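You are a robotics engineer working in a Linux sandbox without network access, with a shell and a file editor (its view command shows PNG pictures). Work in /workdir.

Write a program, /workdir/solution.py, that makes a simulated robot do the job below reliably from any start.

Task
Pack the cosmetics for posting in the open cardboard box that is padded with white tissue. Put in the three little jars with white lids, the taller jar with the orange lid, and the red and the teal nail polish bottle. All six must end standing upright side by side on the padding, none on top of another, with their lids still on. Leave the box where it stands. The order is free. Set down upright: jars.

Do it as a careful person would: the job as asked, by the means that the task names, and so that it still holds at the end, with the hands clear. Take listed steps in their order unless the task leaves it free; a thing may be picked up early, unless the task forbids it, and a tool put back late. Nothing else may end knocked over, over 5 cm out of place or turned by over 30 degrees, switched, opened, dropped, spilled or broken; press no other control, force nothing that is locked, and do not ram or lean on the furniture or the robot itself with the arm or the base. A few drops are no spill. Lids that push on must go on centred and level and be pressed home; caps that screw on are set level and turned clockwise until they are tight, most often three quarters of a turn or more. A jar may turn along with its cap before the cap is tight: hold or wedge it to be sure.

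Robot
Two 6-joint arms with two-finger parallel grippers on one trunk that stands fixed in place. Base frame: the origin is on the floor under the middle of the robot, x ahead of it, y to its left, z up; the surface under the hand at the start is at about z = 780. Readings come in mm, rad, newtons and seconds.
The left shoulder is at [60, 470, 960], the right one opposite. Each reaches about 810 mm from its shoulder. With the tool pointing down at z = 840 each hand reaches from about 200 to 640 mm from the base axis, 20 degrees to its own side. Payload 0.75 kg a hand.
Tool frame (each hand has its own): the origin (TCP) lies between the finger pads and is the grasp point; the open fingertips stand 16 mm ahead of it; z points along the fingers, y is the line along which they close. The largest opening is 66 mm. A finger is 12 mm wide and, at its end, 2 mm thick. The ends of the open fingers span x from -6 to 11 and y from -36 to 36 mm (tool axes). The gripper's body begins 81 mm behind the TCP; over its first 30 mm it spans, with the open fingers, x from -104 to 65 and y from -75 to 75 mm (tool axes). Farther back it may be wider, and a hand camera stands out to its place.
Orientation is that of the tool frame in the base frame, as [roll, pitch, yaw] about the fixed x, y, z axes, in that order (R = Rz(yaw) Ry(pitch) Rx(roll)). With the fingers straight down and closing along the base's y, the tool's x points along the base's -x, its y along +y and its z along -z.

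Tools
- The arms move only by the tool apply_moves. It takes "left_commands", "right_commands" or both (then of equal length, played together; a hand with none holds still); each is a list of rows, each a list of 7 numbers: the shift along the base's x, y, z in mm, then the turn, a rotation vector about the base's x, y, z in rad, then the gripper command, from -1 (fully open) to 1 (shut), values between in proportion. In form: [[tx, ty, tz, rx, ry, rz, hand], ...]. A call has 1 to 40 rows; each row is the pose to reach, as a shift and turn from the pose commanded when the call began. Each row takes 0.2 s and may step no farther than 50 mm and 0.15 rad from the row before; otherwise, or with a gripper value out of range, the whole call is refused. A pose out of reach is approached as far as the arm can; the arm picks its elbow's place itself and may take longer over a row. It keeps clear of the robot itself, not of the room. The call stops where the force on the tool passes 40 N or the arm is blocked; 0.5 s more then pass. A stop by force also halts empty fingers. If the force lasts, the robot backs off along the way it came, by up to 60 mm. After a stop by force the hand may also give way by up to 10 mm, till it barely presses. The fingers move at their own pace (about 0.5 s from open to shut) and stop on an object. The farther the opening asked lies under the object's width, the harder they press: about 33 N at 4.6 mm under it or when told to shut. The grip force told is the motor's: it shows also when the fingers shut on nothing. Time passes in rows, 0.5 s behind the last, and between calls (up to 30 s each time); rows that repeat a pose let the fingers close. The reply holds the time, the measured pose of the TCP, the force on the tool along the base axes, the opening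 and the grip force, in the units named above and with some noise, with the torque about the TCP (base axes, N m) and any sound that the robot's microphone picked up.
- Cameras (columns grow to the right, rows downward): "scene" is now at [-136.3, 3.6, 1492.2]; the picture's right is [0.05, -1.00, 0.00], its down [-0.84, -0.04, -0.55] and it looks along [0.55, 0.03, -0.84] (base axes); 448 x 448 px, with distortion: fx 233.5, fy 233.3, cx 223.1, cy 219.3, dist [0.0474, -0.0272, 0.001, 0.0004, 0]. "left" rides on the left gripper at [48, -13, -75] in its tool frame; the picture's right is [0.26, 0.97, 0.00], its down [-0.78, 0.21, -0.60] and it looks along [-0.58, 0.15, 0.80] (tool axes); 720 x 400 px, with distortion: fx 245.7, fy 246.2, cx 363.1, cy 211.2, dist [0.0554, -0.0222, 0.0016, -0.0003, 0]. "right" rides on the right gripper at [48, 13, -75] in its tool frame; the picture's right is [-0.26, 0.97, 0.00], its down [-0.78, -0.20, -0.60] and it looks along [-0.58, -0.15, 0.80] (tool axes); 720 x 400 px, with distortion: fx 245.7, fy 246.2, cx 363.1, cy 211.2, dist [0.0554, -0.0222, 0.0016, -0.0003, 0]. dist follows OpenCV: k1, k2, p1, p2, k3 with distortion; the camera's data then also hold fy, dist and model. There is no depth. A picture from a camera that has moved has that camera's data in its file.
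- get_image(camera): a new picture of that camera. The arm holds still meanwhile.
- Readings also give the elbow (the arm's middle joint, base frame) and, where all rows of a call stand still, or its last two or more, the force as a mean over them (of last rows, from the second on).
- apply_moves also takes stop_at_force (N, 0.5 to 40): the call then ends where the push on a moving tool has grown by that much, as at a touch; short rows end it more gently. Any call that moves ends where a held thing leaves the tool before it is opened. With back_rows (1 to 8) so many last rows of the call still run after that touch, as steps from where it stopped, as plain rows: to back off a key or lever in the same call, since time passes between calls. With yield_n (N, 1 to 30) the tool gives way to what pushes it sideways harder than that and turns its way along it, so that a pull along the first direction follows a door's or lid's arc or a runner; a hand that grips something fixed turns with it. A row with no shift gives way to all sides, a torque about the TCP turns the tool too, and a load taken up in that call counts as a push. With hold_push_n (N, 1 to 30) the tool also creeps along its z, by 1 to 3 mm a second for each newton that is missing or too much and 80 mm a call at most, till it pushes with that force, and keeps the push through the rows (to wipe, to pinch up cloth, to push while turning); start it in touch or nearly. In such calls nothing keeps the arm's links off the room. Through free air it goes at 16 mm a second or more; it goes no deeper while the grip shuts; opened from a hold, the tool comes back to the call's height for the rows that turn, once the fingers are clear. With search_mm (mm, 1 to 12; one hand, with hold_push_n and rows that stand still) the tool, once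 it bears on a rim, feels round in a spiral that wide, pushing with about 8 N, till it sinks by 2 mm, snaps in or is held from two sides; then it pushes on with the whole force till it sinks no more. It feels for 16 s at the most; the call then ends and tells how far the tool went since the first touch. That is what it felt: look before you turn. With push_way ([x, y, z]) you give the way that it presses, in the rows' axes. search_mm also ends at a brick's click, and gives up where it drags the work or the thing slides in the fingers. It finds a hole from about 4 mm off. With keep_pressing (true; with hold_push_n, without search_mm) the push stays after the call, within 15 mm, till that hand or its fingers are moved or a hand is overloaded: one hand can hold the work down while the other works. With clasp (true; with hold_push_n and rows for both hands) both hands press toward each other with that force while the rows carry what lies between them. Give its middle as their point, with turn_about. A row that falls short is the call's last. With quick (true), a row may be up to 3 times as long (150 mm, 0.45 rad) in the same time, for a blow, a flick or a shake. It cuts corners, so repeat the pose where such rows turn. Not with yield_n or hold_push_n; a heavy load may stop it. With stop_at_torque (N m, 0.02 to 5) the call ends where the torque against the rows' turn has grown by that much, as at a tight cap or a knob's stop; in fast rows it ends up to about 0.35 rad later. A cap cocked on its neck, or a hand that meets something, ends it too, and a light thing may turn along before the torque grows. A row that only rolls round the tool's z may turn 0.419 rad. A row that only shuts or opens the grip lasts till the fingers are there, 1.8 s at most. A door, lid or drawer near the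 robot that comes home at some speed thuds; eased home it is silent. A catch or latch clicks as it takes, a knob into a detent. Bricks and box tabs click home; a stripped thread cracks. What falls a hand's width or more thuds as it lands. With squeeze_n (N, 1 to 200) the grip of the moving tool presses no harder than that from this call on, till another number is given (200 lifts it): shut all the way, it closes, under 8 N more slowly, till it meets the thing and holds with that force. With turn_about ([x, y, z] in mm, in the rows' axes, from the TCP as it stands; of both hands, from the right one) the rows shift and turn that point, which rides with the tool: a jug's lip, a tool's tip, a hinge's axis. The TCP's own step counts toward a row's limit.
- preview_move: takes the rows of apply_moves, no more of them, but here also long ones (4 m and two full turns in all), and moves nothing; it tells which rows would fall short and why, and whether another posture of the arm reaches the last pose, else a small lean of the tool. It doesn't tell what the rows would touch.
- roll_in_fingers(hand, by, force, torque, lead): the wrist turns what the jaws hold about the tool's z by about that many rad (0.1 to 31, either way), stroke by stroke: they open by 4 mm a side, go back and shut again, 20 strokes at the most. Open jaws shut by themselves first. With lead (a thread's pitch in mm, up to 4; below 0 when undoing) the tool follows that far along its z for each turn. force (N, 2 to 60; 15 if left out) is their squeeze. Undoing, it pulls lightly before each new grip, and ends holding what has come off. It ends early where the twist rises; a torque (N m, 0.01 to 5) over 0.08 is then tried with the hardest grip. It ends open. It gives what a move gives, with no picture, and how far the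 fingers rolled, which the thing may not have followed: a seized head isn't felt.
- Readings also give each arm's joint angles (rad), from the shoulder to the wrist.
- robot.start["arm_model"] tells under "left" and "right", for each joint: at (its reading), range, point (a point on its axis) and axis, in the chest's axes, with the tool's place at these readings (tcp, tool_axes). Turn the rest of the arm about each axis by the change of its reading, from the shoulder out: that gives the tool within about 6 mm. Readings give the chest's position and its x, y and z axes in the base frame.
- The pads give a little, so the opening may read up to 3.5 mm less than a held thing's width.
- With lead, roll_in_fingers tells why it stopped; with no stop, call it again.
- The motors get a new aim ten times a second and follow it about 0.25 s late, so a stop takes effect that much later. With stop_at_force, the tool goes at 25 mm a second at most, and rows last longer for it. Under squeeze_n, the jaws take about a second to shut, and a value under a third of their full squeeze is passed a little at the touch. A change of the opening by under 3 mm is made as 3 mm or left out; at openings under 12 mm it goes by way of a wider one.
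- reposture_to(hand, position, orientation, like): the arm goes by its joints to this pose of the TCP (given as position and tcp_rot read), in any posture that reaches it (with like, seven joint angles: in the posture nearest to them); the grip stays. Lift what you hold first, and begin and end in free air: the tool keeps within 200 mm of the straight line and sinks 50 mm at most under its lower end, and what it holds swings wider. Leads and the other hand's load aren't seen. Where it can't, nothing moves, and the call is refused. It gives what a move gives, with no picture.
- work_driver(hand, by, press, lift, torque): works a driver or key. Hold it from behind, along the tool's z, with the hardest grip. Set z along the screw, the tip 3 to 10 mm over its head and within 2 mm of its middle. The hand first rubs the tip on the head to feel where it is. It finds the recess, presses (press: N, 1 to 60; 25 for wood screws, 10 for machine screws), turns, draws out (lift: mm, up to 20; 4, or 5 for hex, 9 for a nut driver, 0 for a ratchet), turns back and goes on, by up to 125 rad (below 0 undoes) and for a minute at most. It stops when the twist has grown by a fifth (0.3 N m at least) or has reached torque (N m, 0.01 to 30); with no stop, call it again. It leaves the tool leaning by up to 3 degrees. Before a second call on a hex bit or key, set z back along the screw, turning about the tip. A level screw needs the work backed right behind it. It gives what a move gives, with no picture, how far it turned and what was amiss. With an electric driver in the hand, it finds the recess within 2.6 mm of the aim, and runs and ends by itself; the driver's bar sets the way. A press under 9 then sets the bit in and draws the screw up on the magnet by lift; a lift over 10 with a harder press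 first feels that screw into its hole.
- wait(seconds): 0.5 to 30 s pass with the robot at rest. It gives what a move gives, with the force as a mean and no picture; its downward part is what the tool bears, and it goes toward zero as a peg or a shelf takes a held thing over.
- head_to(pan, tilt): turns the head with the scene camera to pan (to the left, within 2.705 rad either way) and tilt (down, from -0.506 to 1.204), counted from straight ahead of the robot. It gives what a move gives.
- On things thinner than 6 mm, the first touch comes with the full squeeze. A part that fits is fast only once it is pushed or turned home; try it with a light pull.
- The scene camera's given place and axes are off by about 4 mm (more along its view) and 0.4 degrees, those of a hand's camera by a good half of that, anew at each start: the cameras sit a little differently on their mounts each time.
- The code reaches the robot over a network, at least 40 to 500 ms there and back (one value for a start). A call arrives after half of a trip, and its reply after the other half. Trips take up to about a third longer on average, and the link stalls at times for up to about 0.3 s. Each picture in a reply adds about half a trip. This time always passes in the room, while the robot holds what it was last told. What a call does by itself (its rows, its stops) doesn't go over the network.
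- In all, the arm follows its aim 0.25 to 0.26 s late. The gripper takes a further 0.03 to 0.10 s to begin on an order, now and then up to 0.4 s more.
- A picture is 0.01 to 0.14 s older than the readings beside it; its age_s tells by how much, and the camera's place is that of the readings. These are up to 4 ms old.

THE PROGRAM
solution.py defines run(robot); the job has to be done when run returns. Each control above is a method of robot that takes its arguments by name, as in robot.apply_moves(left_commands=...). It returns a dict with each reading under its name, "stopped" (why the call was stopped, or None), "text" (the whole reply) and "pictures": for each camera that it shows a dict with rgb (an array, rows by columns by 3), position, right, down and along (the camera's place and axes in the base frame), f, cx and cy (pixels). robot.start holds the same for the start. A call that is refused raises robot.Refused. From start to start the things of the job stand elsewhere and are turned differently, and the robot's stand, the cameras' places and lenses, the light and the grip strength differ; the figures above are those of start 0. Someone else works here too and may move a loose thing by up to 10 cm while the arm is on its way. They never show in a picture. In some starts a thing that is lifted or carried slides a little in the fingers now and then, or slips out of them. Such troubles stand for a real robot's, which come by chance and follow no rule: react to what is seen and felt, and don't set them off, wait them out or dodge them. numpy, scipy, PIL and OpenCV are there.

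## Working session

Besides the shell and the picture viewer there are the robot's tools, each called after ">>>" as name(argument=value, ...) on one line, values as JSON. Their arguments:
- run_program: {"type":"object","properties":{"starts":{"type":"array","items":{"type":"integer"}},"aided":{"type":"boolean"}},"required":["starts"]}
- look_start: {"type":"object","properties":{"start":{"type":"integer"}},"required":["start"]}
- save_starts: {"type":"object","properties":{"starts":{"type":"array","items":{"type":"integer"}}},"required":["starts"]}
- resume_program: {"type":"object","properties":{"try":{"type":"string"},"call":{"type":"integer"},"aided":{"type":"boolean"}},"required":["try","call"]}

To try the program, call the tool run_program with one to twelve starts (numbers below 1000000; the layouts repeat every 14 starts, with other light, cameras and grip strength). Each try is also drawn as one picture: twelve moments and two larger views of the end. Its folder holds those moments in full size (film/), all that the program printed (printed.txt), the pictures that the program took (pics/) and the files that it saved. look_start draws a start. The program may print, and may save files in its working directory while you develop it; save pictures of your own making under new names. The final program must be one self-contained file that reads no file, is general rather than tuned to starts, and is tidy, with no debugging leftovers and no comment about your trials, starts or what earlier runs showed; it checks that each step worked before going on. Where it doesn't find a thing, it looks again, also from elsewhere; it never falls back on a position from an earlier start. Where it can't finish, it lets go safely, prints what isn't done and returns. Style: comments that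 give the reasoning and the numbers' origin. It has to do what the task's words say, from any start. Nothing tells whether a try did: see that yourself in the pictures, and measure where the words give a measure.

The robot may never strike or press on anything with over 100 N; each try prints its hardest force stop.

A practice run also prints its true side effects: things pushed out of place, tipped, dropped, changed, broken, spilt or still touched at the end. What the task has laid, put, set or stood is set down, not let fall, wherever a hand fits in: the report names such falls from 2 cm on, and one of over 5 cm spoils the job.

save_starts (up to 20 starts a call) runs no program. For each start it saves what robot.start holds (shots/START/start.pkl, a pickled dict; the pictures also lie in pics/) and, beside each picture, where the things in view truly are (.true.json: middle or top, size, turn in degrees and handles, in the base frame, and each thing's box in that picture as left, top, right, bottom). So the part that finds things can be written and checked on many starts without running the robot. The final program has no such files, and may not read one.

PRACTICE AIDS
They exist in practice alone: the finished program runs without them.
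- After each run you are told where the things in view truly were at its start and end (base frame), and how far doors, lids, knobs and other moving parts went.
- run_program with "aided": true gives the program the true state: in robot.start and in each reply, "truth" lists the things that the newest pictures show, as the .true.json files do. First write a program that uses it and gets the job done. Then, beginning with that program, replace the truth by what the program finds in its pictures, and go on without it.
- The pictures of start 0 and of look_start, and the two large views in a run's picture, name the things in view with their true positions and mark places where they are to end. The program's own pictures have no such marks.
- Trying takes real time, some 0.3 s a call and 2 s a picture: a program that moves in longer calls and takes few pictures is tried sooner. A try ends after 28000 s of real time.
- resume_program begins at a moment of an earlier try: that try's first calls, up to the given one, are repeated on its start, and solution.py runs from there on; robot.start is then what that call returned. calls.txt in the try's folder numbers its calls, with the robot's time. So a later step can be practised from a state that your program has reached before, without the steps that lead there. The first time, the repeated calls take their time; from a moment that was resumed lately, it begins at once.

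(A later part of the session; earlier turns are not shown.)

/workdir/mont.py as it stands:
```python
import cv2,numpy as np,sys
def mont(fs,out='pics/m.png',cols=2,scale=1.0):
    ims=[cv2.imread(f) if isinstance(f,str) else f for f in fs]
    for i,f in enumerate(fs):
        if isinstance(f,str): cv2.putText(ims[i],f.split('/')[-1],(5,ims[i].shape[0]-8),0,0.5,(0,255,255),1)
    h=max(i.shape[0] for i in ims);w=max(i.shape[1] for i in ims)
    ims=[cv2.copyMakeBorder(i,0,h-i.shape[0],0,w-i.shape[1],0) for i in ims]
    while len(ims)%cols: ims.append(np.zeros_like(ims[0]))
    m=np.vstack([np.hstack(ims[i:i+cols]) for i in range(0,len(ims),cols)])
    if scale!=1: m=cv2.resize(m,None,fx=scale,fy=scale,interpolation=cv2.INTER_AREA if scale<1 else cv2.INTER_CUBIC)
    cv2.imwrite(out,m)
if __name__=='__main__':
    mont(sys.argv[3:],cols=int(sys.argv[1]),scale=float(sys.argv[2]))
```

>>> run_program(starts=[212,213,214,215,216,217,218,219,220,221,222,224], aided=false)

```text
start 212: the program ran to its end; ended at 398 s after 248 calls; force stops 0; side effects: none; picture: runs/030_start212/film.png
truly, at the start (base frame, mm): eye cream jar middle [400.0, 240.0, 798.0], turned -90.0 degrees; tissue box top [372.0, 128.0, 783.0], turned -175.0 degrees; brow wax jar middle [310.0, 240.0, 793.0], turned -90.0 degrees; lip balm jar middle [350.0, 310.0, 791.0], turned -90.0 degrees; red nail polish bottle middle [400.0, -120.0, 809.0], turned -90.0 degrees; teal nail polish bottle middle [310.0, -120.0, 809.0], turned -90.0 degrees; night cream jar middle [350.0, -200.0, 822.0], turned -90.0 degrees; teal nail polish cap middle [310.0, -120.0, 836.0], turned -90.0 degrees; lip balm cap middle [350.0, 310.0, 799.0], turned -90.0 degrees; eye cream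 cap middle [400.0, 240.0, 813.0], turned -90.0 degrees; red nail polish cap middle [400.0, -120.0, 836.0], turned -90.0 degrees; night cream cap middle [350.0, -200.0, 862.0], turned -90.0 degrees; brow wax cap middle [310.0, 240.0, 803.0], turned -90.0 degrees; hair roller middle [537.0, 295.0, 805.0], turned -90.0 degrees; hair roller middle [545.0, 395.0, 805.0], turned -90.0 degrees; tissue box middle [372.0, 128.0, 816.0], turned -175.0 degrees
truly, at the end (base frame, mm): tissue box top [372.0, 128.0, 783.0], turned -175.0 degrees; red nail polish bottle middle [302.0, 144.0, 812.0], turned 31.0 degrees; teal nail polish bottle middle [303.0, 101.0, 812.0], turned -16.0 degrees; night cream jar middle [372.0, 107.0, 825.0], turned -119.0 degrees; red nail polish cap middle [302.0, 144.0, 839.0], turned 31.0 degrees; night cream cap middle [372.0, 107.0, 865.0], turned -119.0 degrees; brow wax cap middle [346.0, 148.0, 806.0], turned 109.0 degrees; teal nail polish cap middle [303.0, 101.0, 839.0], turned -16.0 degrees; eye cream cap middle [413.0, 151.0, 816.0], turned 105.0 degrees; hair roller middle [545.0, 395.0, 805.0], turned -90.0 degrees; hair roller middle [537.0, 295.0, 805.0], turned -90.0 degrees; tissue box middle [372.0, 128.0, 816.0], turned -175.0 degrees; brush soap middle [538.0, -300.0, 790.0], turned -90.0 degrees; lip balm cap middle [424.0, 103.0, 802.0], turned -95.0 degrees; hair roller middle [600.0, 345.0, 805.0], turned -90.0 degrees; straightener jaw middle [616.0, 485.0, 828.0], turned to 10.0 degrees (shut 10.0, open 0.0)
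truly, parts that move: towel drawer slides from 0 (shut) to 328 (open) mm: 0 at the start, 0 to 0 on the way, 0 at the end; nail kit drawer slides from 0 (shut) to 328 (open) mm: 0 at the start, 0 to 0 on the way, 0 at the end; straightener jaw turns from 10 (shut) to 0 (open) degrees: 10 at the start, 10 to 10 on the way, 10 at the end
Looking again: not all that was packed is seen standing

start 213: the program ran to its end; ended at 484 s after 262 calls; force stops 0; side effects: red polish tipped; red polish was dropped, not set down; red nail polish bottle was let fall 8 cm into its place; picture: runs/030_start213/film.png
truly, at the start (base frame, mm): eye cream jar middle [350.0, 190.0, 798.0], turned -90.0 degrees; tissue box top [307.0, 22.0, 783.0], turned 80.0 degrees; brow wax jar middle [260.0, 190.0, 793.0], turned -90.0 degrees; lip balm jar middle [300.0, 260.0, 791.0], turned -90.0 degrees; red nail polish bottle middle [350.0, -170.0, 809.0], turned -90.0 degrees; teal nail polish bottle middle [260.0, -170.0, 809.0], turned -90.0 degrees; night cream jar middle [300.0, -250.0, 822.0], turned -90.0 degrees; red nail polish cap middle [350.0, -170.0, 836.0], turned -90.0 degrees; teal nail polish cap middle [260.0, -170.0, 836.0], turned -90.0 degrees; night cream cap middle [300.0, -250.0, 862.0], turned -90.0 degrees; eye cream cap middle [350.0, 190.0, 813.0], turned -90.0 degrees; brow wax cap middle [260.0, 190.0, 803.0], turned -90.0 degrees; tissue box middle [307.0, 22.0, 816.0], turned 80.0 degrees; lip balm cap middle [300.0, 260.0, 799.0], turned -90.0 degrees; nail tip stand middle [510.0, -85.0, 797.0], turned -90.0 degrees; gel pot middle [510.0, -165.0, 793.0], turned -90.0 degrees
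truly, at the end (base frame, mm): tissue box top [307.0, 22.0, 783.0], turned 80.0 degrees; red nail polish bottle middle [354.0, -223.0, 796.0], turned -81.0 degrees; teal nail polish bottle middle [281.0, 0.0, 812.0], turned 170.0 degrees; night cream jar middle [299.0, -50.0, 825.0], turned -51.0 degrees; red nail polish cap middle [358.0, -249.0, 796.0], turned -81.0 degrees; hair roller middle [495.0, 345.0, 805.0], turned -90.0 degrees; hair roller middle [487.0, 245.0, 805.0], turned -90.0 degrees; brush soap middle [488.0, -350.0, 790.0], turned -90.0 degrees; straightener jaw middle [566.0, 435.0, 828.0], turned to 10.0 degrees (shut 10.0, open 0.0); hair roller middle [550.0, 295.0, 805.0], turned -90.0 degrees; rinsing bowl middle [585.0, -465.0, 825.0], turned -90.0 degrees; night cream cap middle [299.0, -50.0, 865.0], turned -51.0 degrees; hair roller middle [538.0, 185.0, 805.0], turned -90.0 degrees; heat mat middle [590.0, 435.0, 781.0], turned -90.0 degrees; hair straightener middle [593.0, 435.0, 799.0], turned -90.0 degrees; towel drawer middle [386.0, 452.0, 663.0], slid to 0.0 (shut 0.0, open 328.0)
truly, parts that move: towel drawer slides from 0 (shut) to 328 (open) mm: 0 at the start, 0 to 0 on the way, 0 at the end; straightener jaw turns from 10 (shut) to 0 (open) degrees: 10 at the start, 10 to 10 on the way, 10 at the end; nail kit drawer slides from 0 (shut) to 328 (open) mm: 0 at the start, 0 to 0 on the way, 0 at the end
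Looking again: the red nail polish came loose or was caught as it was lifted
Looking again: the red nail polish is not to be found
Looking again: the red nail polish is not to be found
Looking again: the teal nail polish came loose or was caught as it was lifted
Not done: the red nail polish is not in the box.

start 214: the program ran to its end; ended at 367 s after 224 calls; force stops 0; side effects: none; picture: runs/030_start214/film.png
truly, at the start (base frame, mm): eye cream jar middle [350.0, 240.0, 798.0], turned -90.0 degrees; tissue box top [275.0, 82.0, 783.0], turned -91.0 degrees; lip balm jar middle [300.0, 310.0, 791.0], turned -90.0 degrees; red nail polish bottle middle [350.0, -120.0, 809.0], turned -90.0 degrees; teal nail polish bottle middle [260.0, -120.0, 809.0], turned -90.0 degrees; night cream jar middle [300.0, -200.0, 822.0], turned -90.0 degrees; red nail polish cap middle [350.0, -120.0, 836.0], turned -90.0 degrees; teal nail polish cap middle [260.0, -120.0, 836.0], turned -90.0 degrees; night cream cap middle [300.0, -200.0, 862.0], turned -90.0 degrees; tissue box middle [275.0, 82.0, 816.0], turned -91.0 degrees; nail tip stand middle [510.0, -35.0, 797.0], turned -90.0 degrees; gel pot middle [510.0, -115.0, 793.0], turned -90.0 degrees; nail tip stand middle [510.0, 45.0, 797.0], turned -90.0 degrees; hair roller middle [487.0, 295.0, 805.0], turned -90.0 degrees; eye cream cap middle [350.0, 240.0, 813.0], turned -90.0 degrees; hair roller middle [495.0, 395.0, 805.0], turned -90.0 degrees
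truly, at the end (base frame, mm): tissue box top [275.0, 82.0, 783.0], turned -91.0 degrees; red nail polish bottle middle [293.0, -7.0, 812.0], turned -57.0 degrees; teal nail polish bottle middle [251.0, 16.0, 812.0], turned 179.0 degrees; night cream jar middle [273.0, 154.0, 825.0], turned -137.0 degrees; night cream cap middle [273.0, 154.0, 865.0], turned -137.0 degrees; hair roller middle [495.0, 395.0, 805.0], turned -90.0 degrees; hair roller middle [487.0, 295.0, 805.0], turned -90.0 degrees; brush soap middle [488.0, -300.0, 790.0], turned -90.0 degrees; hair roller middle [550.0, 345.0, 805.0], turned -90.0 degrees; straightener jaw middle [566.0, 485.0, 828.0], turned to 10.0 degrees (shut 10.0, open 0.0); brow wax cap middle [305.0, 103.0, 806.0], turned -2.0 degrees; hair roller middle [538.0, 235.0, 805.0], turned -90.0 degrees; rinsing bowl middle [585.0, -415.0, 825.0], turned -90.0 degrees; tissue box middle [275.0, 82.0, 816.0], turned -91.0 degrees; lip balm cap middle [253.0, 81.0, 802.0], turned -67.0 degrees; heat mat middle [590.0, 485.0, 781.0], turned -90.0 degrees
truly, parts that move: straightener jaw turns from 10 (shut) to 0 (open) degrees: 10 at the start, 10 to 10 on the way, 10 at the end; towel drawer slides from 0 (shut) to 328 (open) mm: 0 at the start, 0 to 0 on the way, 0 at the end; nail kit drawer slides from 0 (shut) to 328 (open) mm: 0 at the start, 0 to 0 on the way, 0 at the end

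start 215: the program ran to its end; ended at 391 s after 217 calls; force stops 0; side effects: none; picture: runs/030_start215/film.png
truly, at the start (base frame, mm): eye cream jar middle [350.0, 190.0, 798.0], turned -90.0 degrees; tissue box top [298.0, 19.0, 783.0], turned -117.0 degrees; lip balm jar middle [300.0, 260.0, 791.0], turned -90.0 degrees; red nail polish bottle middle [350.0, -170.0, 809.0], turned -90.0 degrees; teal nail polish bottle middle [260.0, -170.0, 809.0], turned -90.0 degrees; night cream jar middle [300.0, -250.0, 822.0], turned -90.0 degrees; red nail polish cap middle [350.0, -170.0, 836.0], turned -90.0 degrees; teal nail polish cap middle [260.0, -170.0, 836.0], turned -90.0 degrees; night cream cap middle [300.0, -250.0, 862.0], turned -90.0 degrees; tissue box middle [298.0, 19.0, 816.0], turned -117.0 degrees; nail tip stand middle [510.0, -85.0, 797.0], turned -90.0 degrees; gel pot middle [510.0, -165.0, 793.0], turned -90.0 degrees; eye cream cap middle [350.0, 190.0, 813.0], turned -90.0 degrees; nail tip stand middle [510.0, -5.0, 797.0], turned -90.0 degrees; brow wax cap middle [260.0, 190.0, 803.0], turned -90.0 degrees; lip balm cap middle [300.0, 260.0, 799.0], turned -90.0 degrees
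truly, at the end (base frame, mm): tissue box top [298.0, 19.0, 783.0], turned -117.0 degrees; red nail polish bottle middle [352.0, 81.0, 812.0], turned -19.0 degrees; teal nail polish bottle middle [248.0, -45.0, 812.0], turned -114.0 degrees; night cream jar middle [297.0, -36.0, 825.0], turned -159.0 degrees; hair roller middle [495.0, 345.0, 805.0], turned -90.0 degrees; brush soap middle [488.0, -350.0, 790.0], turned -90.0 degrees; hair roller middle [487.0, 245.0, 805.0], turned -90.0 degrees; straightener jaw middle [566.0, 435.0, 828.0], turned to 10.0 degrees (shut 10.0, open 0.0); hair roller middle [550.0, 295.0, 805.0], turned -90.0 degrees; red nail polish cap middle [352.0, 81.0, 839.0], turned -19.0 degrees; rinsing bowl middle [585.0, -465.0, 825.0], turned -90.0 degrees; night cream cap middle [297.0, -36.0, 865.0], turned -159.0 degrees; eye cream cap middle [304.0, 67.0, 816.0], turned -7.0 degrees; hair roller middle [538.0, 185.0, 805.0], turned -90.0 degrees; teal nail polish cap middle [248.0, -45.0, 839.0], turned -114.0 degrees; gel pot middle [510.0, -165.0, 793.0], turned -90.0 degrees
truly, parts that move: straightener jaw turns from 10 (shut) to 0 (open) degrees: 10 at the start, 10 to 10 on the way, 10 at the end; nail kit drawer slides from 0 (shut) to 328 (open) mm: 0 at the start, 0 to 0 on the way, 0 at the end

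start 216: the program ran to its end; ended at 336 s after 227 calls; force stops 0; side effects: none; picture: runs/030_start216/film.png
truly, at the start (base frame, mm): eye cream jar middle [400.0, 140.0, 798.0], turned -90.0 degrees; tissue box top [371.0, -83.0, 783.0], turned -19.0 degrees; brow wax jar middle [310.0, 140.0, 793.0], turned -90.0 degrees; lip balm jar middle [350.0, 210.0, 791.0], turned -90.0 degrees; red nail polish bottle middle [400.0, -220.0, 809.0], turned -90.0 degrees; teal nail polish bottle middle [310.0, -220.0, 809.0], turned -90.0 degrees; night cream jar middle [350.0, -300.0, 822.0], turned -90.0 degrees; night cream cap middle [350.0, -300.0, 862.0], turned -90.0 degrees; brow wax cap middle [310.0, 140.0, 803.0], turned -90.0 degrees; teal nail polish cap middle [310.0, -220.0, 836.0], turned -90.0 degrees; red nail polish cap middle [400.0, -220.0, 836.0], turned -90.0 degrees; eye cream cap middle [400.0, 140.0, 813.0], turned -90.0 degrees; tissue box middle [371.0, -83.0, 816.0], turned -19.0 degrees; lip balm cap middle [350.0, 210.0, 799.0], turned -90.0 degrees; hair roller middle [537.0, 195.0, 805.0], turned -90.0 degrees; gel pot middle [560.0, -215.0, 793.0], turned -90.0 degrees
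truly, at the end (base frame, mm): tissue box top [371.0, -83.0, 783.0], turned -19.0 degrees; red nail polish bottle middle [401.0, -118.0, 812.0], turned -64.0 degrees; teal nail polish bottle middle [415.0, -71.0, 812.0], turned -108.0 degrees; night cream jar middle [449.0, -107.0, 825.0], turned -138.0 degrees; red nail polish cap middle [401.0, -118.0, 839.0], turned -64.0 degrees; brush soap middle [538.0, -400.0, 790.0], turned -90.0 degrees; night cream cap middle [449.0, -107.0, 865.0], turned -138.0 degrees; hair roller middle [545.0, 295.0, 805.0], turned -90.0 degrees; brow wax cap middle [369.0, -84.0, 806.0], turned -128.0 degrees; teal nail polish cap middle [415.0, -71.0, 839.0], turned -108.0 degrees; straightener jaw middle [616.0, 385.0, 828.0], turned to 10.0 degrees (shut 10.0, open 0.0); tissue box middle [371.0, -83.0, 816.0], turned -19.0 degrees; hair roller middle [537.0, 195.0, 805.0], turned -90.0 degrees; eye cream cap middle [330.0, -46.0, 816.0], turned -154.0 degrees; gel pot middle [560.0, -215.0, 793.0], turned -90.0 degrees; hair roller middle [600.0, 245.0, 805.0], turned -90.0 degrees
truly, parts that move: straightener jaw turns from 10 (shut) to 0 (open) degrees: 10 at the start, 10 to 10 on the way, 10 at the end; towel drawer slides from 0 (shut) to 328 (open) mm: 0 at the start, 0 to 0 on the way, 0 at the end; nail kit drawer slides from 0 (shut) to 328 (open) mm: 0 at the start, 0 to 0 on the way, 0 at the end

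start 217: the program ran to its end; ended at 375 s after 219 calls; force stops 0; side effects: none; picture: runs/030_start217/film.png
truly, at the start (base frame, mm): eye cream jar middle [350.0, 190.0, 798.0], turned -90.0 degrees; tissue box top [367.0, 30.0, 783.0], turned -86.0 degrees; brow wax jar middle [260.0, 190.0, 793.0], turned -90.0 degrees; lip balm jar middle [300.0, 260.0, 791.0], turned -90.0 degrees; red nail polish bottle middle [350.0, -170.0, 809.0], turned -90.0 degrees; teal nail polish bottle middle [260.0, -170.0, 809.0], turned -90.0 degrees; night cream jar middle [300.0, -250.0, 822.0], turned -90.0 degrees; teal nail polish cap middle [260.0, -170.0, 836.0], turned -90.0 degrees; red nail polish cap middle [350.0, -170.0, 836.0], turned -90.0 degrees; night cream cap middle [300.0, -250.0, 862.0], turned -90.0 degrees; tissue box middle [367.0, 30.0, 816.0], turned -86.0 degrees; eye cream cap middle [350.0, 190.0, 813.0], turned -90.0 degrees; brow wax cap middle [260.0, 190.0, 803.0], turned -90.0 degrees; lip balm cap middle [300.0, 260.0, 799.0], turned -90.0 degrees; nail tip stand middle [510.0, -85.0, 797.0], turned -90.0 degrees; nail tip stand middle [510.0, -5.0, 797.0], turned -90.0 degrees
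truly, at the end (base frame, mm): tissue box top [367.0, 30.0, 783.0], turned -86.0 degrees; red nail polish bottle middle [353.0, 106.0, 812.0], turned -129.0 degrees; teal nail polish bottle middle [348.0, -3.0, 812.0], turned -176.0 degrees; night cream jar middle [379.0, -43.0, 825.0], turned -42.0 degrees; hair roller middle [495.0, 345.0, 805.0], turned -90.0 degrees; brush soap middle [488.0, -350.0, 790.0], turned -90.0 degrees; hair roller middle [487.0, 245.0, 805.0], turned -90.0 degrees; red nail polish cap middle [353.0, 106.0, 839.0], turned -129.0 degrees; straightener jaw middle [566.0, 435.0, 828.0], turned to 10.0 degrees (shut 10.0, open 0.0); hair roller middle [550.0, 295.0, 805.0], turned -90.0 degrees; rinsing bowl middle [585.0, -465.0, 825.0], turned -90.0 degrees; hair roller middle [538.0, 185.0, 805.0], turned -90.0 degrees; night cream cap middle [379.0, -43.0, 865.0], turned -42.0 degrees; lip balm cap middle [394.0, 78.0, 802.0], turned 8.0 degrees; gel pot middle [510.0, -165.0, 793.0], turned -90.0 degrees; heat mat middle [590.0, 435.0, 781.0], turned -90.0 degrees
truly, parts that move: straightener jaw turns from 10 (shut) to 0 (open) degrees: 10 at the start, 10 to 10 on the way, 10 at the end; roller heater key slides from 0 (shut) to 2 (open) mm: -0 at the start, -0 to -0 on the way, -0 at the end

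start 218: the program ran to its end; ended at 396 s after 221 calls; force stops 0; side effects: none; picture: runs/030_start218/film.png
truly, at the start (base frame, mm): eye cream jar middle [400.0, 140.0, 798.0], turned -90.0 degrees; tissue box top [338.0, -26.0, 783.0], turned 95.0 degrees; brow wax jar middle [310.0, 140.0, 793.0], turned -90.0 degrees; lip balm jar middle [350.0, 210.0, 791.0], turned -90.0 degrees; red nail polish bottle middle [400.0, -220.0, 809.0], turned -90.0 degrees; teal nail polish bottle middle [310.0, -220.0, 809.0], turned -90.0 degrees; night cream jar middle [350.0, -300.0, 822.0], turned -90.0 degrees; night cream cap middle [350.0, -300.0, 862.0], turned -90.0 degrees; red nail polish cap middle [400.0, -220.0, 836.0], turned -90.0 degrees; eye cream cap middle [400.0, 140.0, 813.0], turned -90.0 degrees; teal nail polish cap middle [310.0, -220.0, 836.0], turned -90.0 degrees; brow wax cap middle [310.0, 140.0, 803.0], turned -90.0 degrees; lip balm cap middle [350.0, 210.0, 799.0], turned -90.0 degrees; tissue box middle [338.0, -26.0, 816.0], turned 95.0 degrees; hair roller middle [537.0, 195.0, 805.0], turned -90.0 degrees; gel pot middle [560.0, -215.0, 793.0], turned -90.0 degrees
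truly, at the end (base frame, mm): tissue box top [338.0, -26.0, 783.0], turned 95.0 degrees; red nail polish bottle middle [316.0, 54.0, 812.0], turned 29.0 degrees; teal nail polish bottle middle [369.0, -96.0, 812.0], turned 4.0 degrees; night cream jar middle [322.0, -87.0, 825.0], turned -116.0 degrees; night cream cap middle [322.0, -87.0, 865.0], turned -116.0 degrees; brush soap middle [538.0, -400.0, 790.0], turned -90.0 degrees; hair roller middle [545.0, 295.0, 805.0], turned -90.0 degrees; teal nail polish cap middle [369.0, -96.0, 839.0], turned 4.0 degrees; straightener jaw middle [616.0, 385.0, 828.0], turned to 10.0 degrees (shut 10.0, open 0.0); hair roller middle [537.0, 195.0, 805.0], turned -90.0 degrees; red nail polish cap middle [316.0, 54.0, 839.0], turned 29.0 degrees; gel pot middle [560.0, -215.0, 793.0], turned -90.0 degrees; hair roller middle [600.0, 245.0, 805.0], turned -90.0 degrees; eye cream cap middle [359.0, -46.0, 816.0], turned -1.0 degrees; towel drawer middle [436.0, 402.0, 663.0], slid to 0.0 (shut 0.0, open 328.0); rinsing bowl middle [635.0, -515.0, 825.0], turned -90.0 degrees
truly, parts that move: straightener jaw turns from 10 (shut) to 0 (open) degrees: 10 at the start, 10 to 10 on the way, 10 at the end; nail kit drawer slides from 0 (shut) to 328 (open) mm: 0 at the start, 0 to 0 on the way, 0 at the end; towel drawer slides from 0 (shut) to 328 (open) mm: 0 at the start, 0 to 0 on the way, 0 at the end

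start 219: the program ran to its end; ended at 419 s after 261 calls; force stops 0; side effects: none; picture: runs/030_start219/film.png
truly, at the start (base frame, mm): eye cream jar middle [400.0, 140.0, 798.0], turned -90.0 degrees; tissue box top [348.0, -31.0, 783.0], turned 106.0 degrees; brow wax jar middle [310.0, 140.0, 793.0], turned -90.0 degrees; lip balm jar middle [350.0, 210.0, 791.0], turned -90.0 degrees; red nail polish bottle middle [400.0, -220.0, 809.0], turned -90.0 degrees; teal nail polish bottle middle [310.0, -220.0, 809.0], turned -90.0 degrees; night cream jar middle [350.0, -300.0, 822.0], turned -90.0 degrees; teal nail polish cap middle [310.0, -220.0, 836.0], turned -90.0 degrees; night cream cap middle [350.0, -300.0, 862.0], turned -90.0 degrees; brow wax cap middle [310.0, 140.0, 803.0], turned -90.0 degrees; red nail polish cap middle [400.0, -220.0, 836.0], turned -90.0 degrees; eye cream cap middle [400.0, 140.0, 813.0], turned -90.0 degrees; lip balm cap middle [350.0, 210.0, 799.0], turned -90.0 degrees; tissue box middle [348.0, -31.0, 816.0], turned 106.0 degrees; hair roller middle [537.0, 195.0, 805.0], turned -90.0 degrees; nail tip stand middle [560.0, -135.0, 797.0], turned -90.0 degrees
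truly, at the end (base frame, mm): tissue box top [348.0, -31.0, 783.0], turned 106.0 degrees; red nail polish bottle middle [380.0, -57.0, 812.0], turned -114.0 degrees; teal nail polish bottle middle [332.0, -58.0, 812.0], turned -159.0 degrees; night cream jar middle [362.0, -106.0, 825.0], turned -19.0 degrees; night cream cap middle [362.0, -106.0, 865.0], turned -19.0 degrees; brush soap middle [538.0, -400.0, 790.0], turned -90.0 degrees; hair roller middle [545.0, 295.0, 805.0], turned -90.0 degrees; teal nail polish cap middle [332.0, -58.0, 839.0], turned -159.0 degrees; red nail polish cap middle [380.0, -57.0, 839.0], turned -114.0 degrees; straightener jaw middle [616.0, 385.0, 828.0], turned to 10.0 degrees (shut 10.0, open 0.0); hair roller middle [537.0, 195.0, 805.0], turned -90.0 degrees; gel pot middle [560.0, -215.0, 793.0], turned -90.0 degrees; hair roller middle [600.0, 245.0, 805.0], turned -90.0 degrees; towel drawer middle [436.0, 402.0, 663.0], slid to 0.0 (shut 0.0, open 328.0); eye cream cap middle [326.0, 40.0, 816.0], turned -66.0 degrees; nail kit drawer middle [436.0, -283.0, 663.0], slid to 0.0 (shut 0.0, open 328.0)
truly, parts that move: straightener jaw turns from 10 (shut) to 0 (open) degrees: 10 at the start, 10 to 10 on the way, 10 at the end; nail kit drawer slides from 0 (shut) to 328 (open) mm: 0 at the start, 0 to 0 on the way, 0 at the end; towel drawer slides from 0 (shut) to 328 (open) mm: 0 at the start, 0 to 0 on the way, 0 at the end
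Looking again: the red nail polish has slid to the fingertips

start 220: the program ran to its end; ended at 375 s after 224 calls; force stops 0; side effects: none; picture: runs/030_start220/film.png
truly, at the start (base frame, mm): eye cream jar middle [350.0, 190.0, 798.0], turned -90.0 degrees; tissue box top [380.0, 15.0, 783.0], turned -96.0 degrees; brow wax jar middle [260.0, 190.0, 793.0], turned -90.0 degrees; lip balm jar middle [300.0, 260.0, 791.0], turned -90.0 degrees; red nail polish bottle middle [350.0, -170.0, 809.0], turned -90.0 degrees; teal nail polish bottle middle [260.0, -170.0, 809.0], turned -90.0 degrees; night cream jar middle [300.0, -250.0, 822.0], turned -90.0 degrees; eye cream cap middle [350.0, 190.0, 813.0], turned -90.0 degrees; lip balm cap middle [300.0, 260.0, 799.0], turned -90.0 degrees; brow wax cap middle [260.0, 190.0, 803.0], turned -90.0 degrees; hair roller middle [487.0, 245.0, 805.0], turned -90.0 degrees; teal nail polish cap middle [260.0, -170.0, 836.0], turned -90.0 degrees; night cream cap middle [300.0, -250.0, 862.0], turned -90.0 degrees; red nail polish cap middle [350.0, -170.0, 836.0], turned -90.0 degrees; hair roller middle [538.0, 185.0, 805.0], turned -90.0 degrees; hair roller middle [495.0, 345.0, 805.0], turned -90.0 degrees
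truly, at the end (base frame, mm): tissue box top [381.0, 15.0, 783.0], turned -96.0 degrees; red nail polish bottle middle [352.0, -56.0, 812.0], turned 30.0 degrees; teal nail polish bottle middle [359.0, -8.0, 812.0], turned 174.0 degrees; night cream jar middle [400.0, -44.0, 825.0], turned -141.0 degrees; hair roller middle [495.0, 345.0, 805.0], turned -90.0 degrees; brush soap middle [488.0, -350.0, 790.0], turned -90.0 degrees; hair roller middle [487.0, 245.0, 805.0], turned -90.0 degrees; straightener jaw middle [566.0, 435.0, 828.0], turned to 10.0 degrees (shut 10.0, open 0.0); hair roller middle [550.0, 295.0, 805.0], turned -90.0 degrees; rinsing bowl middle [585.0, -465.0, 825.0], turned -90.0 degrees; eye cream cap middle [391.0, 87.0, 816.0], turned -111.0 degrees; hair roller middle [538.0, 185.0, 805.0], turned -90.0 degrees; red nail polish cap middle [352.0, -56.0, 839.0], turned 30.0 degrees; night cream cap middle [400.0, -44.0, 865.0], turned -141.0 degrees; gel pot middle [510.0, -165.0, 793.0], turned -90.0 degrees; heat mat middle [590.0, 435.0, 781.0], turned -90.0 degrees
truly, parts that move: straightener jaw turns from 10 (shut) to 0 (open) degrees: 10 at the start, 10 to 10 on the way, 10 at the end

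start 221: the program ran to its end; ended at 559 s after 293 calls; force stops 0; side effects: none; picture: runs/030_start221/film.png
truly, at the start (base frame, mm): eye cream jar middle [350.0, 190.0, 798.0], turned -90.0 degrees; tissue box top [301.0, -5.0, 783.0], turned -113.0 degrees; brow wax jar middle [260.0, 190.0, 793.0], turned -90.0 degrees; lip balm jar middle [300.0, 260.0, 791.0], turned -90.0 degrees; red nail polish bottle middle [350.0, -170.0, 809.0], turned -90.0 degrees; teal nail polish bottle middle [260.0, -170.0, 809.0], turned -90.0 degrees; night cream jar middle [300.0, -250.0, 822.0], turned -90.0 degrees; red nail polish cap middle [350.0, -170.0, 836.0], turned -90.0 degrees; teal nail polish cap middle [260.0, -170.0, 836.0], turned -90.0 degrees; night cream cap middle [300.0, -250.0, 862.0], turned -90.0 degrees; eye cream cap middle [350.0, 190.0, 813.0], turned -90.0 degrees; tissue box middle [301.0, -5.0, 816.0], turned -113.0 degrees; brow wax cap middle [260.0, 190.0, 803.0], turned -90.0 degrees; lip balm cap middle [300.0, 260.0, 799.0], turned -90.0 degrees; nail tip stand middle [510.0, -85.0, 797.0], turned -90.0 degrees; gel pot middle [510.0, -165.0, 793.0], turned -90.0 degrees
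truly, at the end (base frame, mm): tissue box top [301.0, -5.0, 783.0], turned -113.0 degrees; red nail polish bottle middle [344.0, 60.0, 812.0], turned -9.0 degrees; teal nail polish bottle middle [310.0, -52.0, 812.0], turned 157.0 degrees; night cream jar middle [265.0, -72.0, 825.0], turned -63.0 degrees; hair roller middle [495.0, 345.0, 805.0], turned -90.0 degrees; hair roller middle [487.0, 245.0, 805.0], turned -90.0 degrees; brush soap middle [488.0, -350.0, 790.0], turned -90.0 degrees; straightener jaw middle [566.0, 435.0, 828.0], turned to 10.0 degrees (shut 10.0, open 0.0); hair roller middle [550.0, 295.0, 805.0], turned -90.0 degrees; night cream cap middle [265.0, -72.0, 865.0], turned -63.0 degrees; red nail polish cap middle [344.0, 60.0, 839.0], turned -9.0 degrees; rinsing bowl middle [585.0, -465.0, 825.0], turned -90.0 degrees; hair roller middle [538.0, 185.0, 805.0], turned -90.0 degrees; teal nail polish cap middle [310.0, -52.0, 839.0], turned 157.0 degrees; heat mat middle [590.0, 435.0, 781.0], turned -90.0 degrees; towel drawer middle [386.0, 452.0, 663.0], slid to 0.0 (shut 0.0, open 328.0)
truly, parts that move: straightener jaw turns from 10 (shut) to 0 (open) degrees: 10 at the start, 10 to 10 on the way, 10 at the end; nail kit drawer slides from 0 (shut) to 328 (open) mm: 0 at the start, 0 to 0 on the way, 0 at the end; towel drawer slides from 0 (shut) to 328 (open) mm: 0 at the start, 0 to 0 on the way, 0 at the end; roller heater key slides from 0 (shut) to 2 (open) mm: -0 at the start, -0 to -0 on the way, -0 at the end; roller heater lid turns from 0 (shut) to 100 (open) degrees: -0 at the start, -0 to -0 on the way, -0 at the end
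Looking again: not all that was packed is seen standing
Looking again: the teal nail polish is not to be found
Looking again: the teal nail polish is not to be found
Not sure: the teal nail polish was set into the box but is not seen standing there.

start 222: the program ran to its end; ended at 321 s after 219 calls; force stops 0; side effects: none; picture: runs/030_start222/film.png
truly, at the start (base frame, mm): eye cream jar middle [350.0, 190.0, 798.0], turned -90.0 degrees; tissue box top [308.0, 10.0, 783.0], turned 89.0 degrees; brow wax jar middle [260.0, 190.0, 793.0], turned -90.0 degrees; lip balm jar middle [300.0, 260.0, 791.0], turned -90.0 degrees; red nail polish bottle middle [350.0, -170.0, 809.0], turned -90.0 degrees; teal nail polish bottle middle [260.0, -170.0, 809.0], turned -90.0 degrees; night cream jar middle [300.0, -250.0, 822.0], turned -90.0 degrees; red nail polish cap middle [350.0, -170.0, 836.0], turned -90.0 degrees; night cream cap middle [300.0, -250.0, 862.0], turned -90.0 degrees; teal nail polish cap middle [260.0, -170.0, 836.0], turned -90.0 degrees; brow wax cap middle [260.0, 190.0, 803.0], turned -90.0 degrees; eye cream cap middle [350.0, 190.0, 813.0], turned -90.0 degrees; tissue box middle [308.0, 10.0, 816.0], turned 89.0 degrees; lip balm cap middle [300.0, 260.0, 799.0], turned -90.0 degrees; nail tip stand middle [510.0, -85.0, 797.0], turned -90.0 degrees; gel pot middle [510.0, -165.0, 793.0], turned -90.0 degrees
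truly, at the end (base frame, mm): tissue box top [308.0, 10.0, 783.0], turned 89.0 degrees; red nail polish bottle middle [283.0, -16.0, 812.0], turned -145.0 degrees; teal nail polish bottle middle [294.0, 92.0, 812.0], turned -15.0 degrees; night cream jar middle [308.0, -62.0, 825.0], turned -42.0 degrees; hair roller middle [495.0, 345.0, 805.0], turned -90.0 degrees; brush soap middle [488.0, -350.0, 790.0], turned -90.0 degrees; hair roller middle [487.0, 245.0, 805.0], turned -90.0 degrees; straightener jaw middle [566.0, 435.0, 828.0], turned to 10.0 degrees (shut 10.0, open 0.0); teal nail polish cap middle [294.0, 92.0, 839.0], turned -15.0 degrees; hair roller middle [550.0, 295.0, 805.0], turned -90.0 degrees; night cream cap middle [308.0, -62.0, 865.0], turned -42.0 degrees; rinsing bowl middle [585.0, -465.0, 825.0], turned -90.0 degrees; hair roller middle [538.0, 185.0, 805.0], turned -90.0 degrees; gel pot middle [510.0, -165.0, 793.0], turned -90.0 degrees; heat mat middle [590.0, 435.0, 781.0], turned -90.0 degrees; hair straightener middle [593.0, 435.0, 799.0], turned -90.0 degrees
truly, parts that move: straightener jaw turns from 10 (shut) to 0 (open) degrees: 10 at the start, 10 to 10 on the way, 10 at the end

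start 224: the program ran to its end; ended at 343 s after 221 calls; force stops 0; side effects: none; picture: runs/030_start224/film.png
truly, at the start (base frame, mm): eye cream jar middle [400.0, 240.0, 798.0], turned -90.0 degrees; tissue box top [396.0, 67.0, 783.0], turned -106.0 degrees; brow wax jar middle [310.0, 240.0, 793.0], turned -90.0 degrees; lip balm jar middle [350.0, 310.0, 791.0], turned -90.0 degrees; red nail polish bottle middle [400.0, -120.0, 809.0], turned -90.0 degrees; teal nail polish bottle middle [310.0, -120.0, 809.0], turned -90.0 degrees; night cream jar middle [350.0, -200.0, 822.0], turned -90.0 degrees; teal nail polish cap middle [310.0, -120.0, 836.0], turned -90.0 degrees; red nail polish cap middle [400.0, -120.0, 836.0], turned -90.0 degrees; night cream cap middle [350.0, -200.0, 862.0], turned -90.0 degrees; eye cream cap middle [400.0, 240.0, 813.0], turned -90.0 degrees; brow wax cap middle [310.0, 240.0, 803.0], turned -90.0 degrees; tissue box middle [396.0, 67.0, 816.0], turned -106.0 degrees; lip balm cap middle [350.0, 310.0, 799.0], turned -90.0 degrees; gel pot middle [560.0, -115.0, 793.0], turned -90.0 degrees; nail tip stand middle [560.0, -35.0, 797.0], turned -90.0 degrees
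truly, at the end (base frame, mm): tissue box top [396.0, 67.0, 783.0], turned -106.0 degrees; red nail polish bottle middle [415.0, 31.0, 812.0], turned -71.0 degrees; night cream jar middle [364.0, 10.0, 825.0], turned -120.0 degrees; hair roller middle [545.0, 395.0, 805.0], turned -90.0 degrees; hair roller middle [537.0, 295.0, 805.0], turned -90.0 degrees; brush soap middle [538.0, -300.0, 790.0], turned -90.0 degrees; hair roller middle [600.0, 345.0, 805.0], turned -90.0 degrees; straightener jaw middle [616.0, 485.0, 828.0], turned to 10.0 degrees (shut 10.0, open 0.0); eye cream cap middle [428.0, 76.0, 816.0], turned -17.0 degrees; hair roller middle [588.0, 235.0, 805.0], turned -90.0 degrees; brow wax cap middle [375.0, 60.0, 806.0], turned -96.0 degrees; tissue box middle [396.0, 67.0, 816.0], turned -106.0 degrees; night cream cap middle [364.0, 10.0, 865.0], turned -120.0 degrees; rinsing bowl middle [635.0, -415.0, 825.0], turned -90.0 degrees; red nail polish cap middle [415.0, 31.0, 839.0], turned -71.0 degrees; teal nail polish cap middle [403.0, -15.0, 839.0], turned -133.0 degrees
truly, parts that move: towel drawer slides from 0 (shut) to 328 (open) mm: 0 at the start, 0 to 0 on the way, 0 at the end; straightener jaw turns from 10 (shut) to 0 (open) degrees: 10 at the start, 10 to 10 on the way, 10 at the end; nail kit drawer slides from 0 (shut) to 328 (open) mm: 0 at the start, 0 to 0 on the way, 0 at the end
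```

```bash
cd /workdir; cmp solution.py exp/final_030.py && echo same; ls runs/030_start213/pics | grep png | tr '\n' ' '; echo; ls runs/030_start221/pics | grep png | tr '\n' ' '; echo; ls runs/030_start212/pics | grep png | tr '\n' ' '
```

```text
same
000_left.png 000_right.png 000_scene.png 005_scene.png 007_left.png 010_left.png 014_left.png 017_left.png 020_left.png 024_left.png 035_left.png 038_left.png 061_left.png 072_left.png 075_left.png 099_left.png 108_left.png 110_left.png 133_left.png 137_right.png 139_right.png 142_right.png 144_right.png 147_right.png 150_right.png 164_scene.png 166_right.png 168_right.png 172_left.png 174_left.png 176_left.png 179_right.png 182_right.png 186_scene.png 188_right.png 190_right.png 194_left.png 196_left.png 198_left.png 201_right.png 204_right.png 208_scene.png 211_right.png 224_scene.png 226_right.png 228_right.png 231_right.png 242_right.png 244_right.png 263_right.png 267_right.png 278_right.png 280_right.png 300_right.png 
000_left.png 000_right.png 000_scene.png 005_scene.png 007_left.png 010_left.png 014_left.png 017_left.png 020_left.png 024_left.png 035_left.png 038_left.png 063_left.png 074_left.png 076_left.png 100_left.png 110_left.png 113_left.png 134_left.png 138_right.png 140_right.png 143_right.png 145_right.png 148_right.png 151_right.png 161_right.png 164_right.png 186_right.png 188_right.png 191_right.png 201_right.png 205_right.png 225_right.png 227_right.png 231_right.png 241_right.png 244_right.png 264_right.png 266_right.png 268_right.png 270_right.png 275_scene.png 277_right.png 280_left.png 284_right.png 287_left.png 289_left.png 292_right.png 295_right.png 297_right.png 299_right.png 304_scene.png 306_right.png 308_right.png 310_right.png 313_left.png 316_left.png 319_right.png 322_left.png 324_left.png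 328_right.png 330_right.png 332_right.png 334_right.png 
000_left.png 000_right.png 000_scene.png 005_scene.png 007_left.png 010_left.png 013_left.png 015_left.png 018_left.png 022_left.png 034_left.png 036_left.png 061_left.png 071_left.png 075_left.png 101_left.png 111_left.png 115_left.png 137_left.png 141_right.png 143_right.png 146_right.png 148_right.png 151_right.png 154_right.png 164_right.png 167_right.png 187_right.png 189_right.png 193_right.png 202_right.png 205_right.png 224_right.png 226_right.png 228_right.png 233_scene.png 235_left.png 237_left.png 239_left.png 242_left.png 245_right.png 247_right.png 251_right.png 263_right.png 265_right.png 284_right.png 
```

```bash
cd /workdir && cat > pm.py <<'E'
import sys,cv2,glob
from mont import mont
ims=[]
for a in sys.argv[1:]:
    if '_' in a: d=glob.glob(f'runs/*{a}')[-1];continue
    f=glob.glob(f'{d}/pics/{int(a):03d}_*.png')[0];im=cv2.imread(f)
    im=cv2.resize(im[140:270,107:341],(600,330),interpolation=cv2.INTER_CUBIC) if 'scene' in f else im[:330,60:660].copy()
    cv2.putText(im,d[-3:]+' '+f.split('/')[-1][:-4],(5,320),0,.6,(0,255,255),2);ims.append(im)
mont(ims,cols=3)
E
python3 pm.py 030_start213 150 164 166 168 179 182 188 190 201
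```

```text
(no output)
```

View /workdir/pics/m.png

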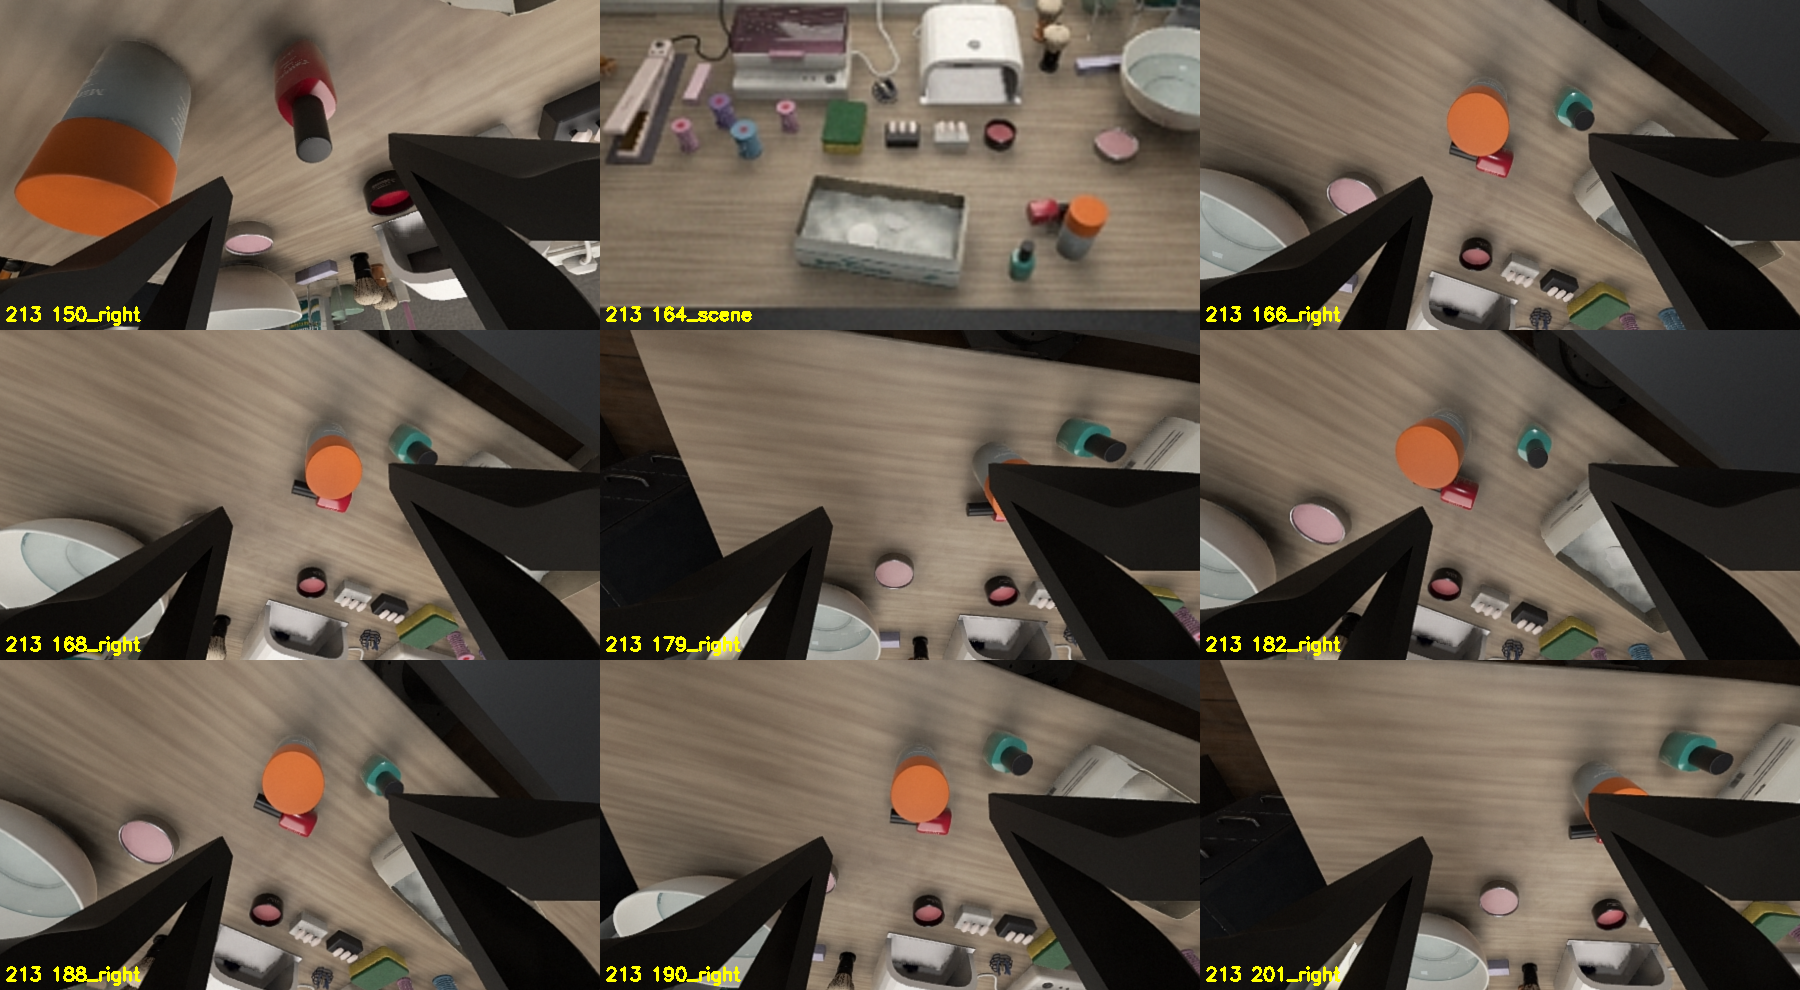

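```bash
cd /workdir && python3 pm.py 030_start221 225 227 264 266 268 270 277 280 284 030_start212 224 226 228
```

```text
(no output)
```

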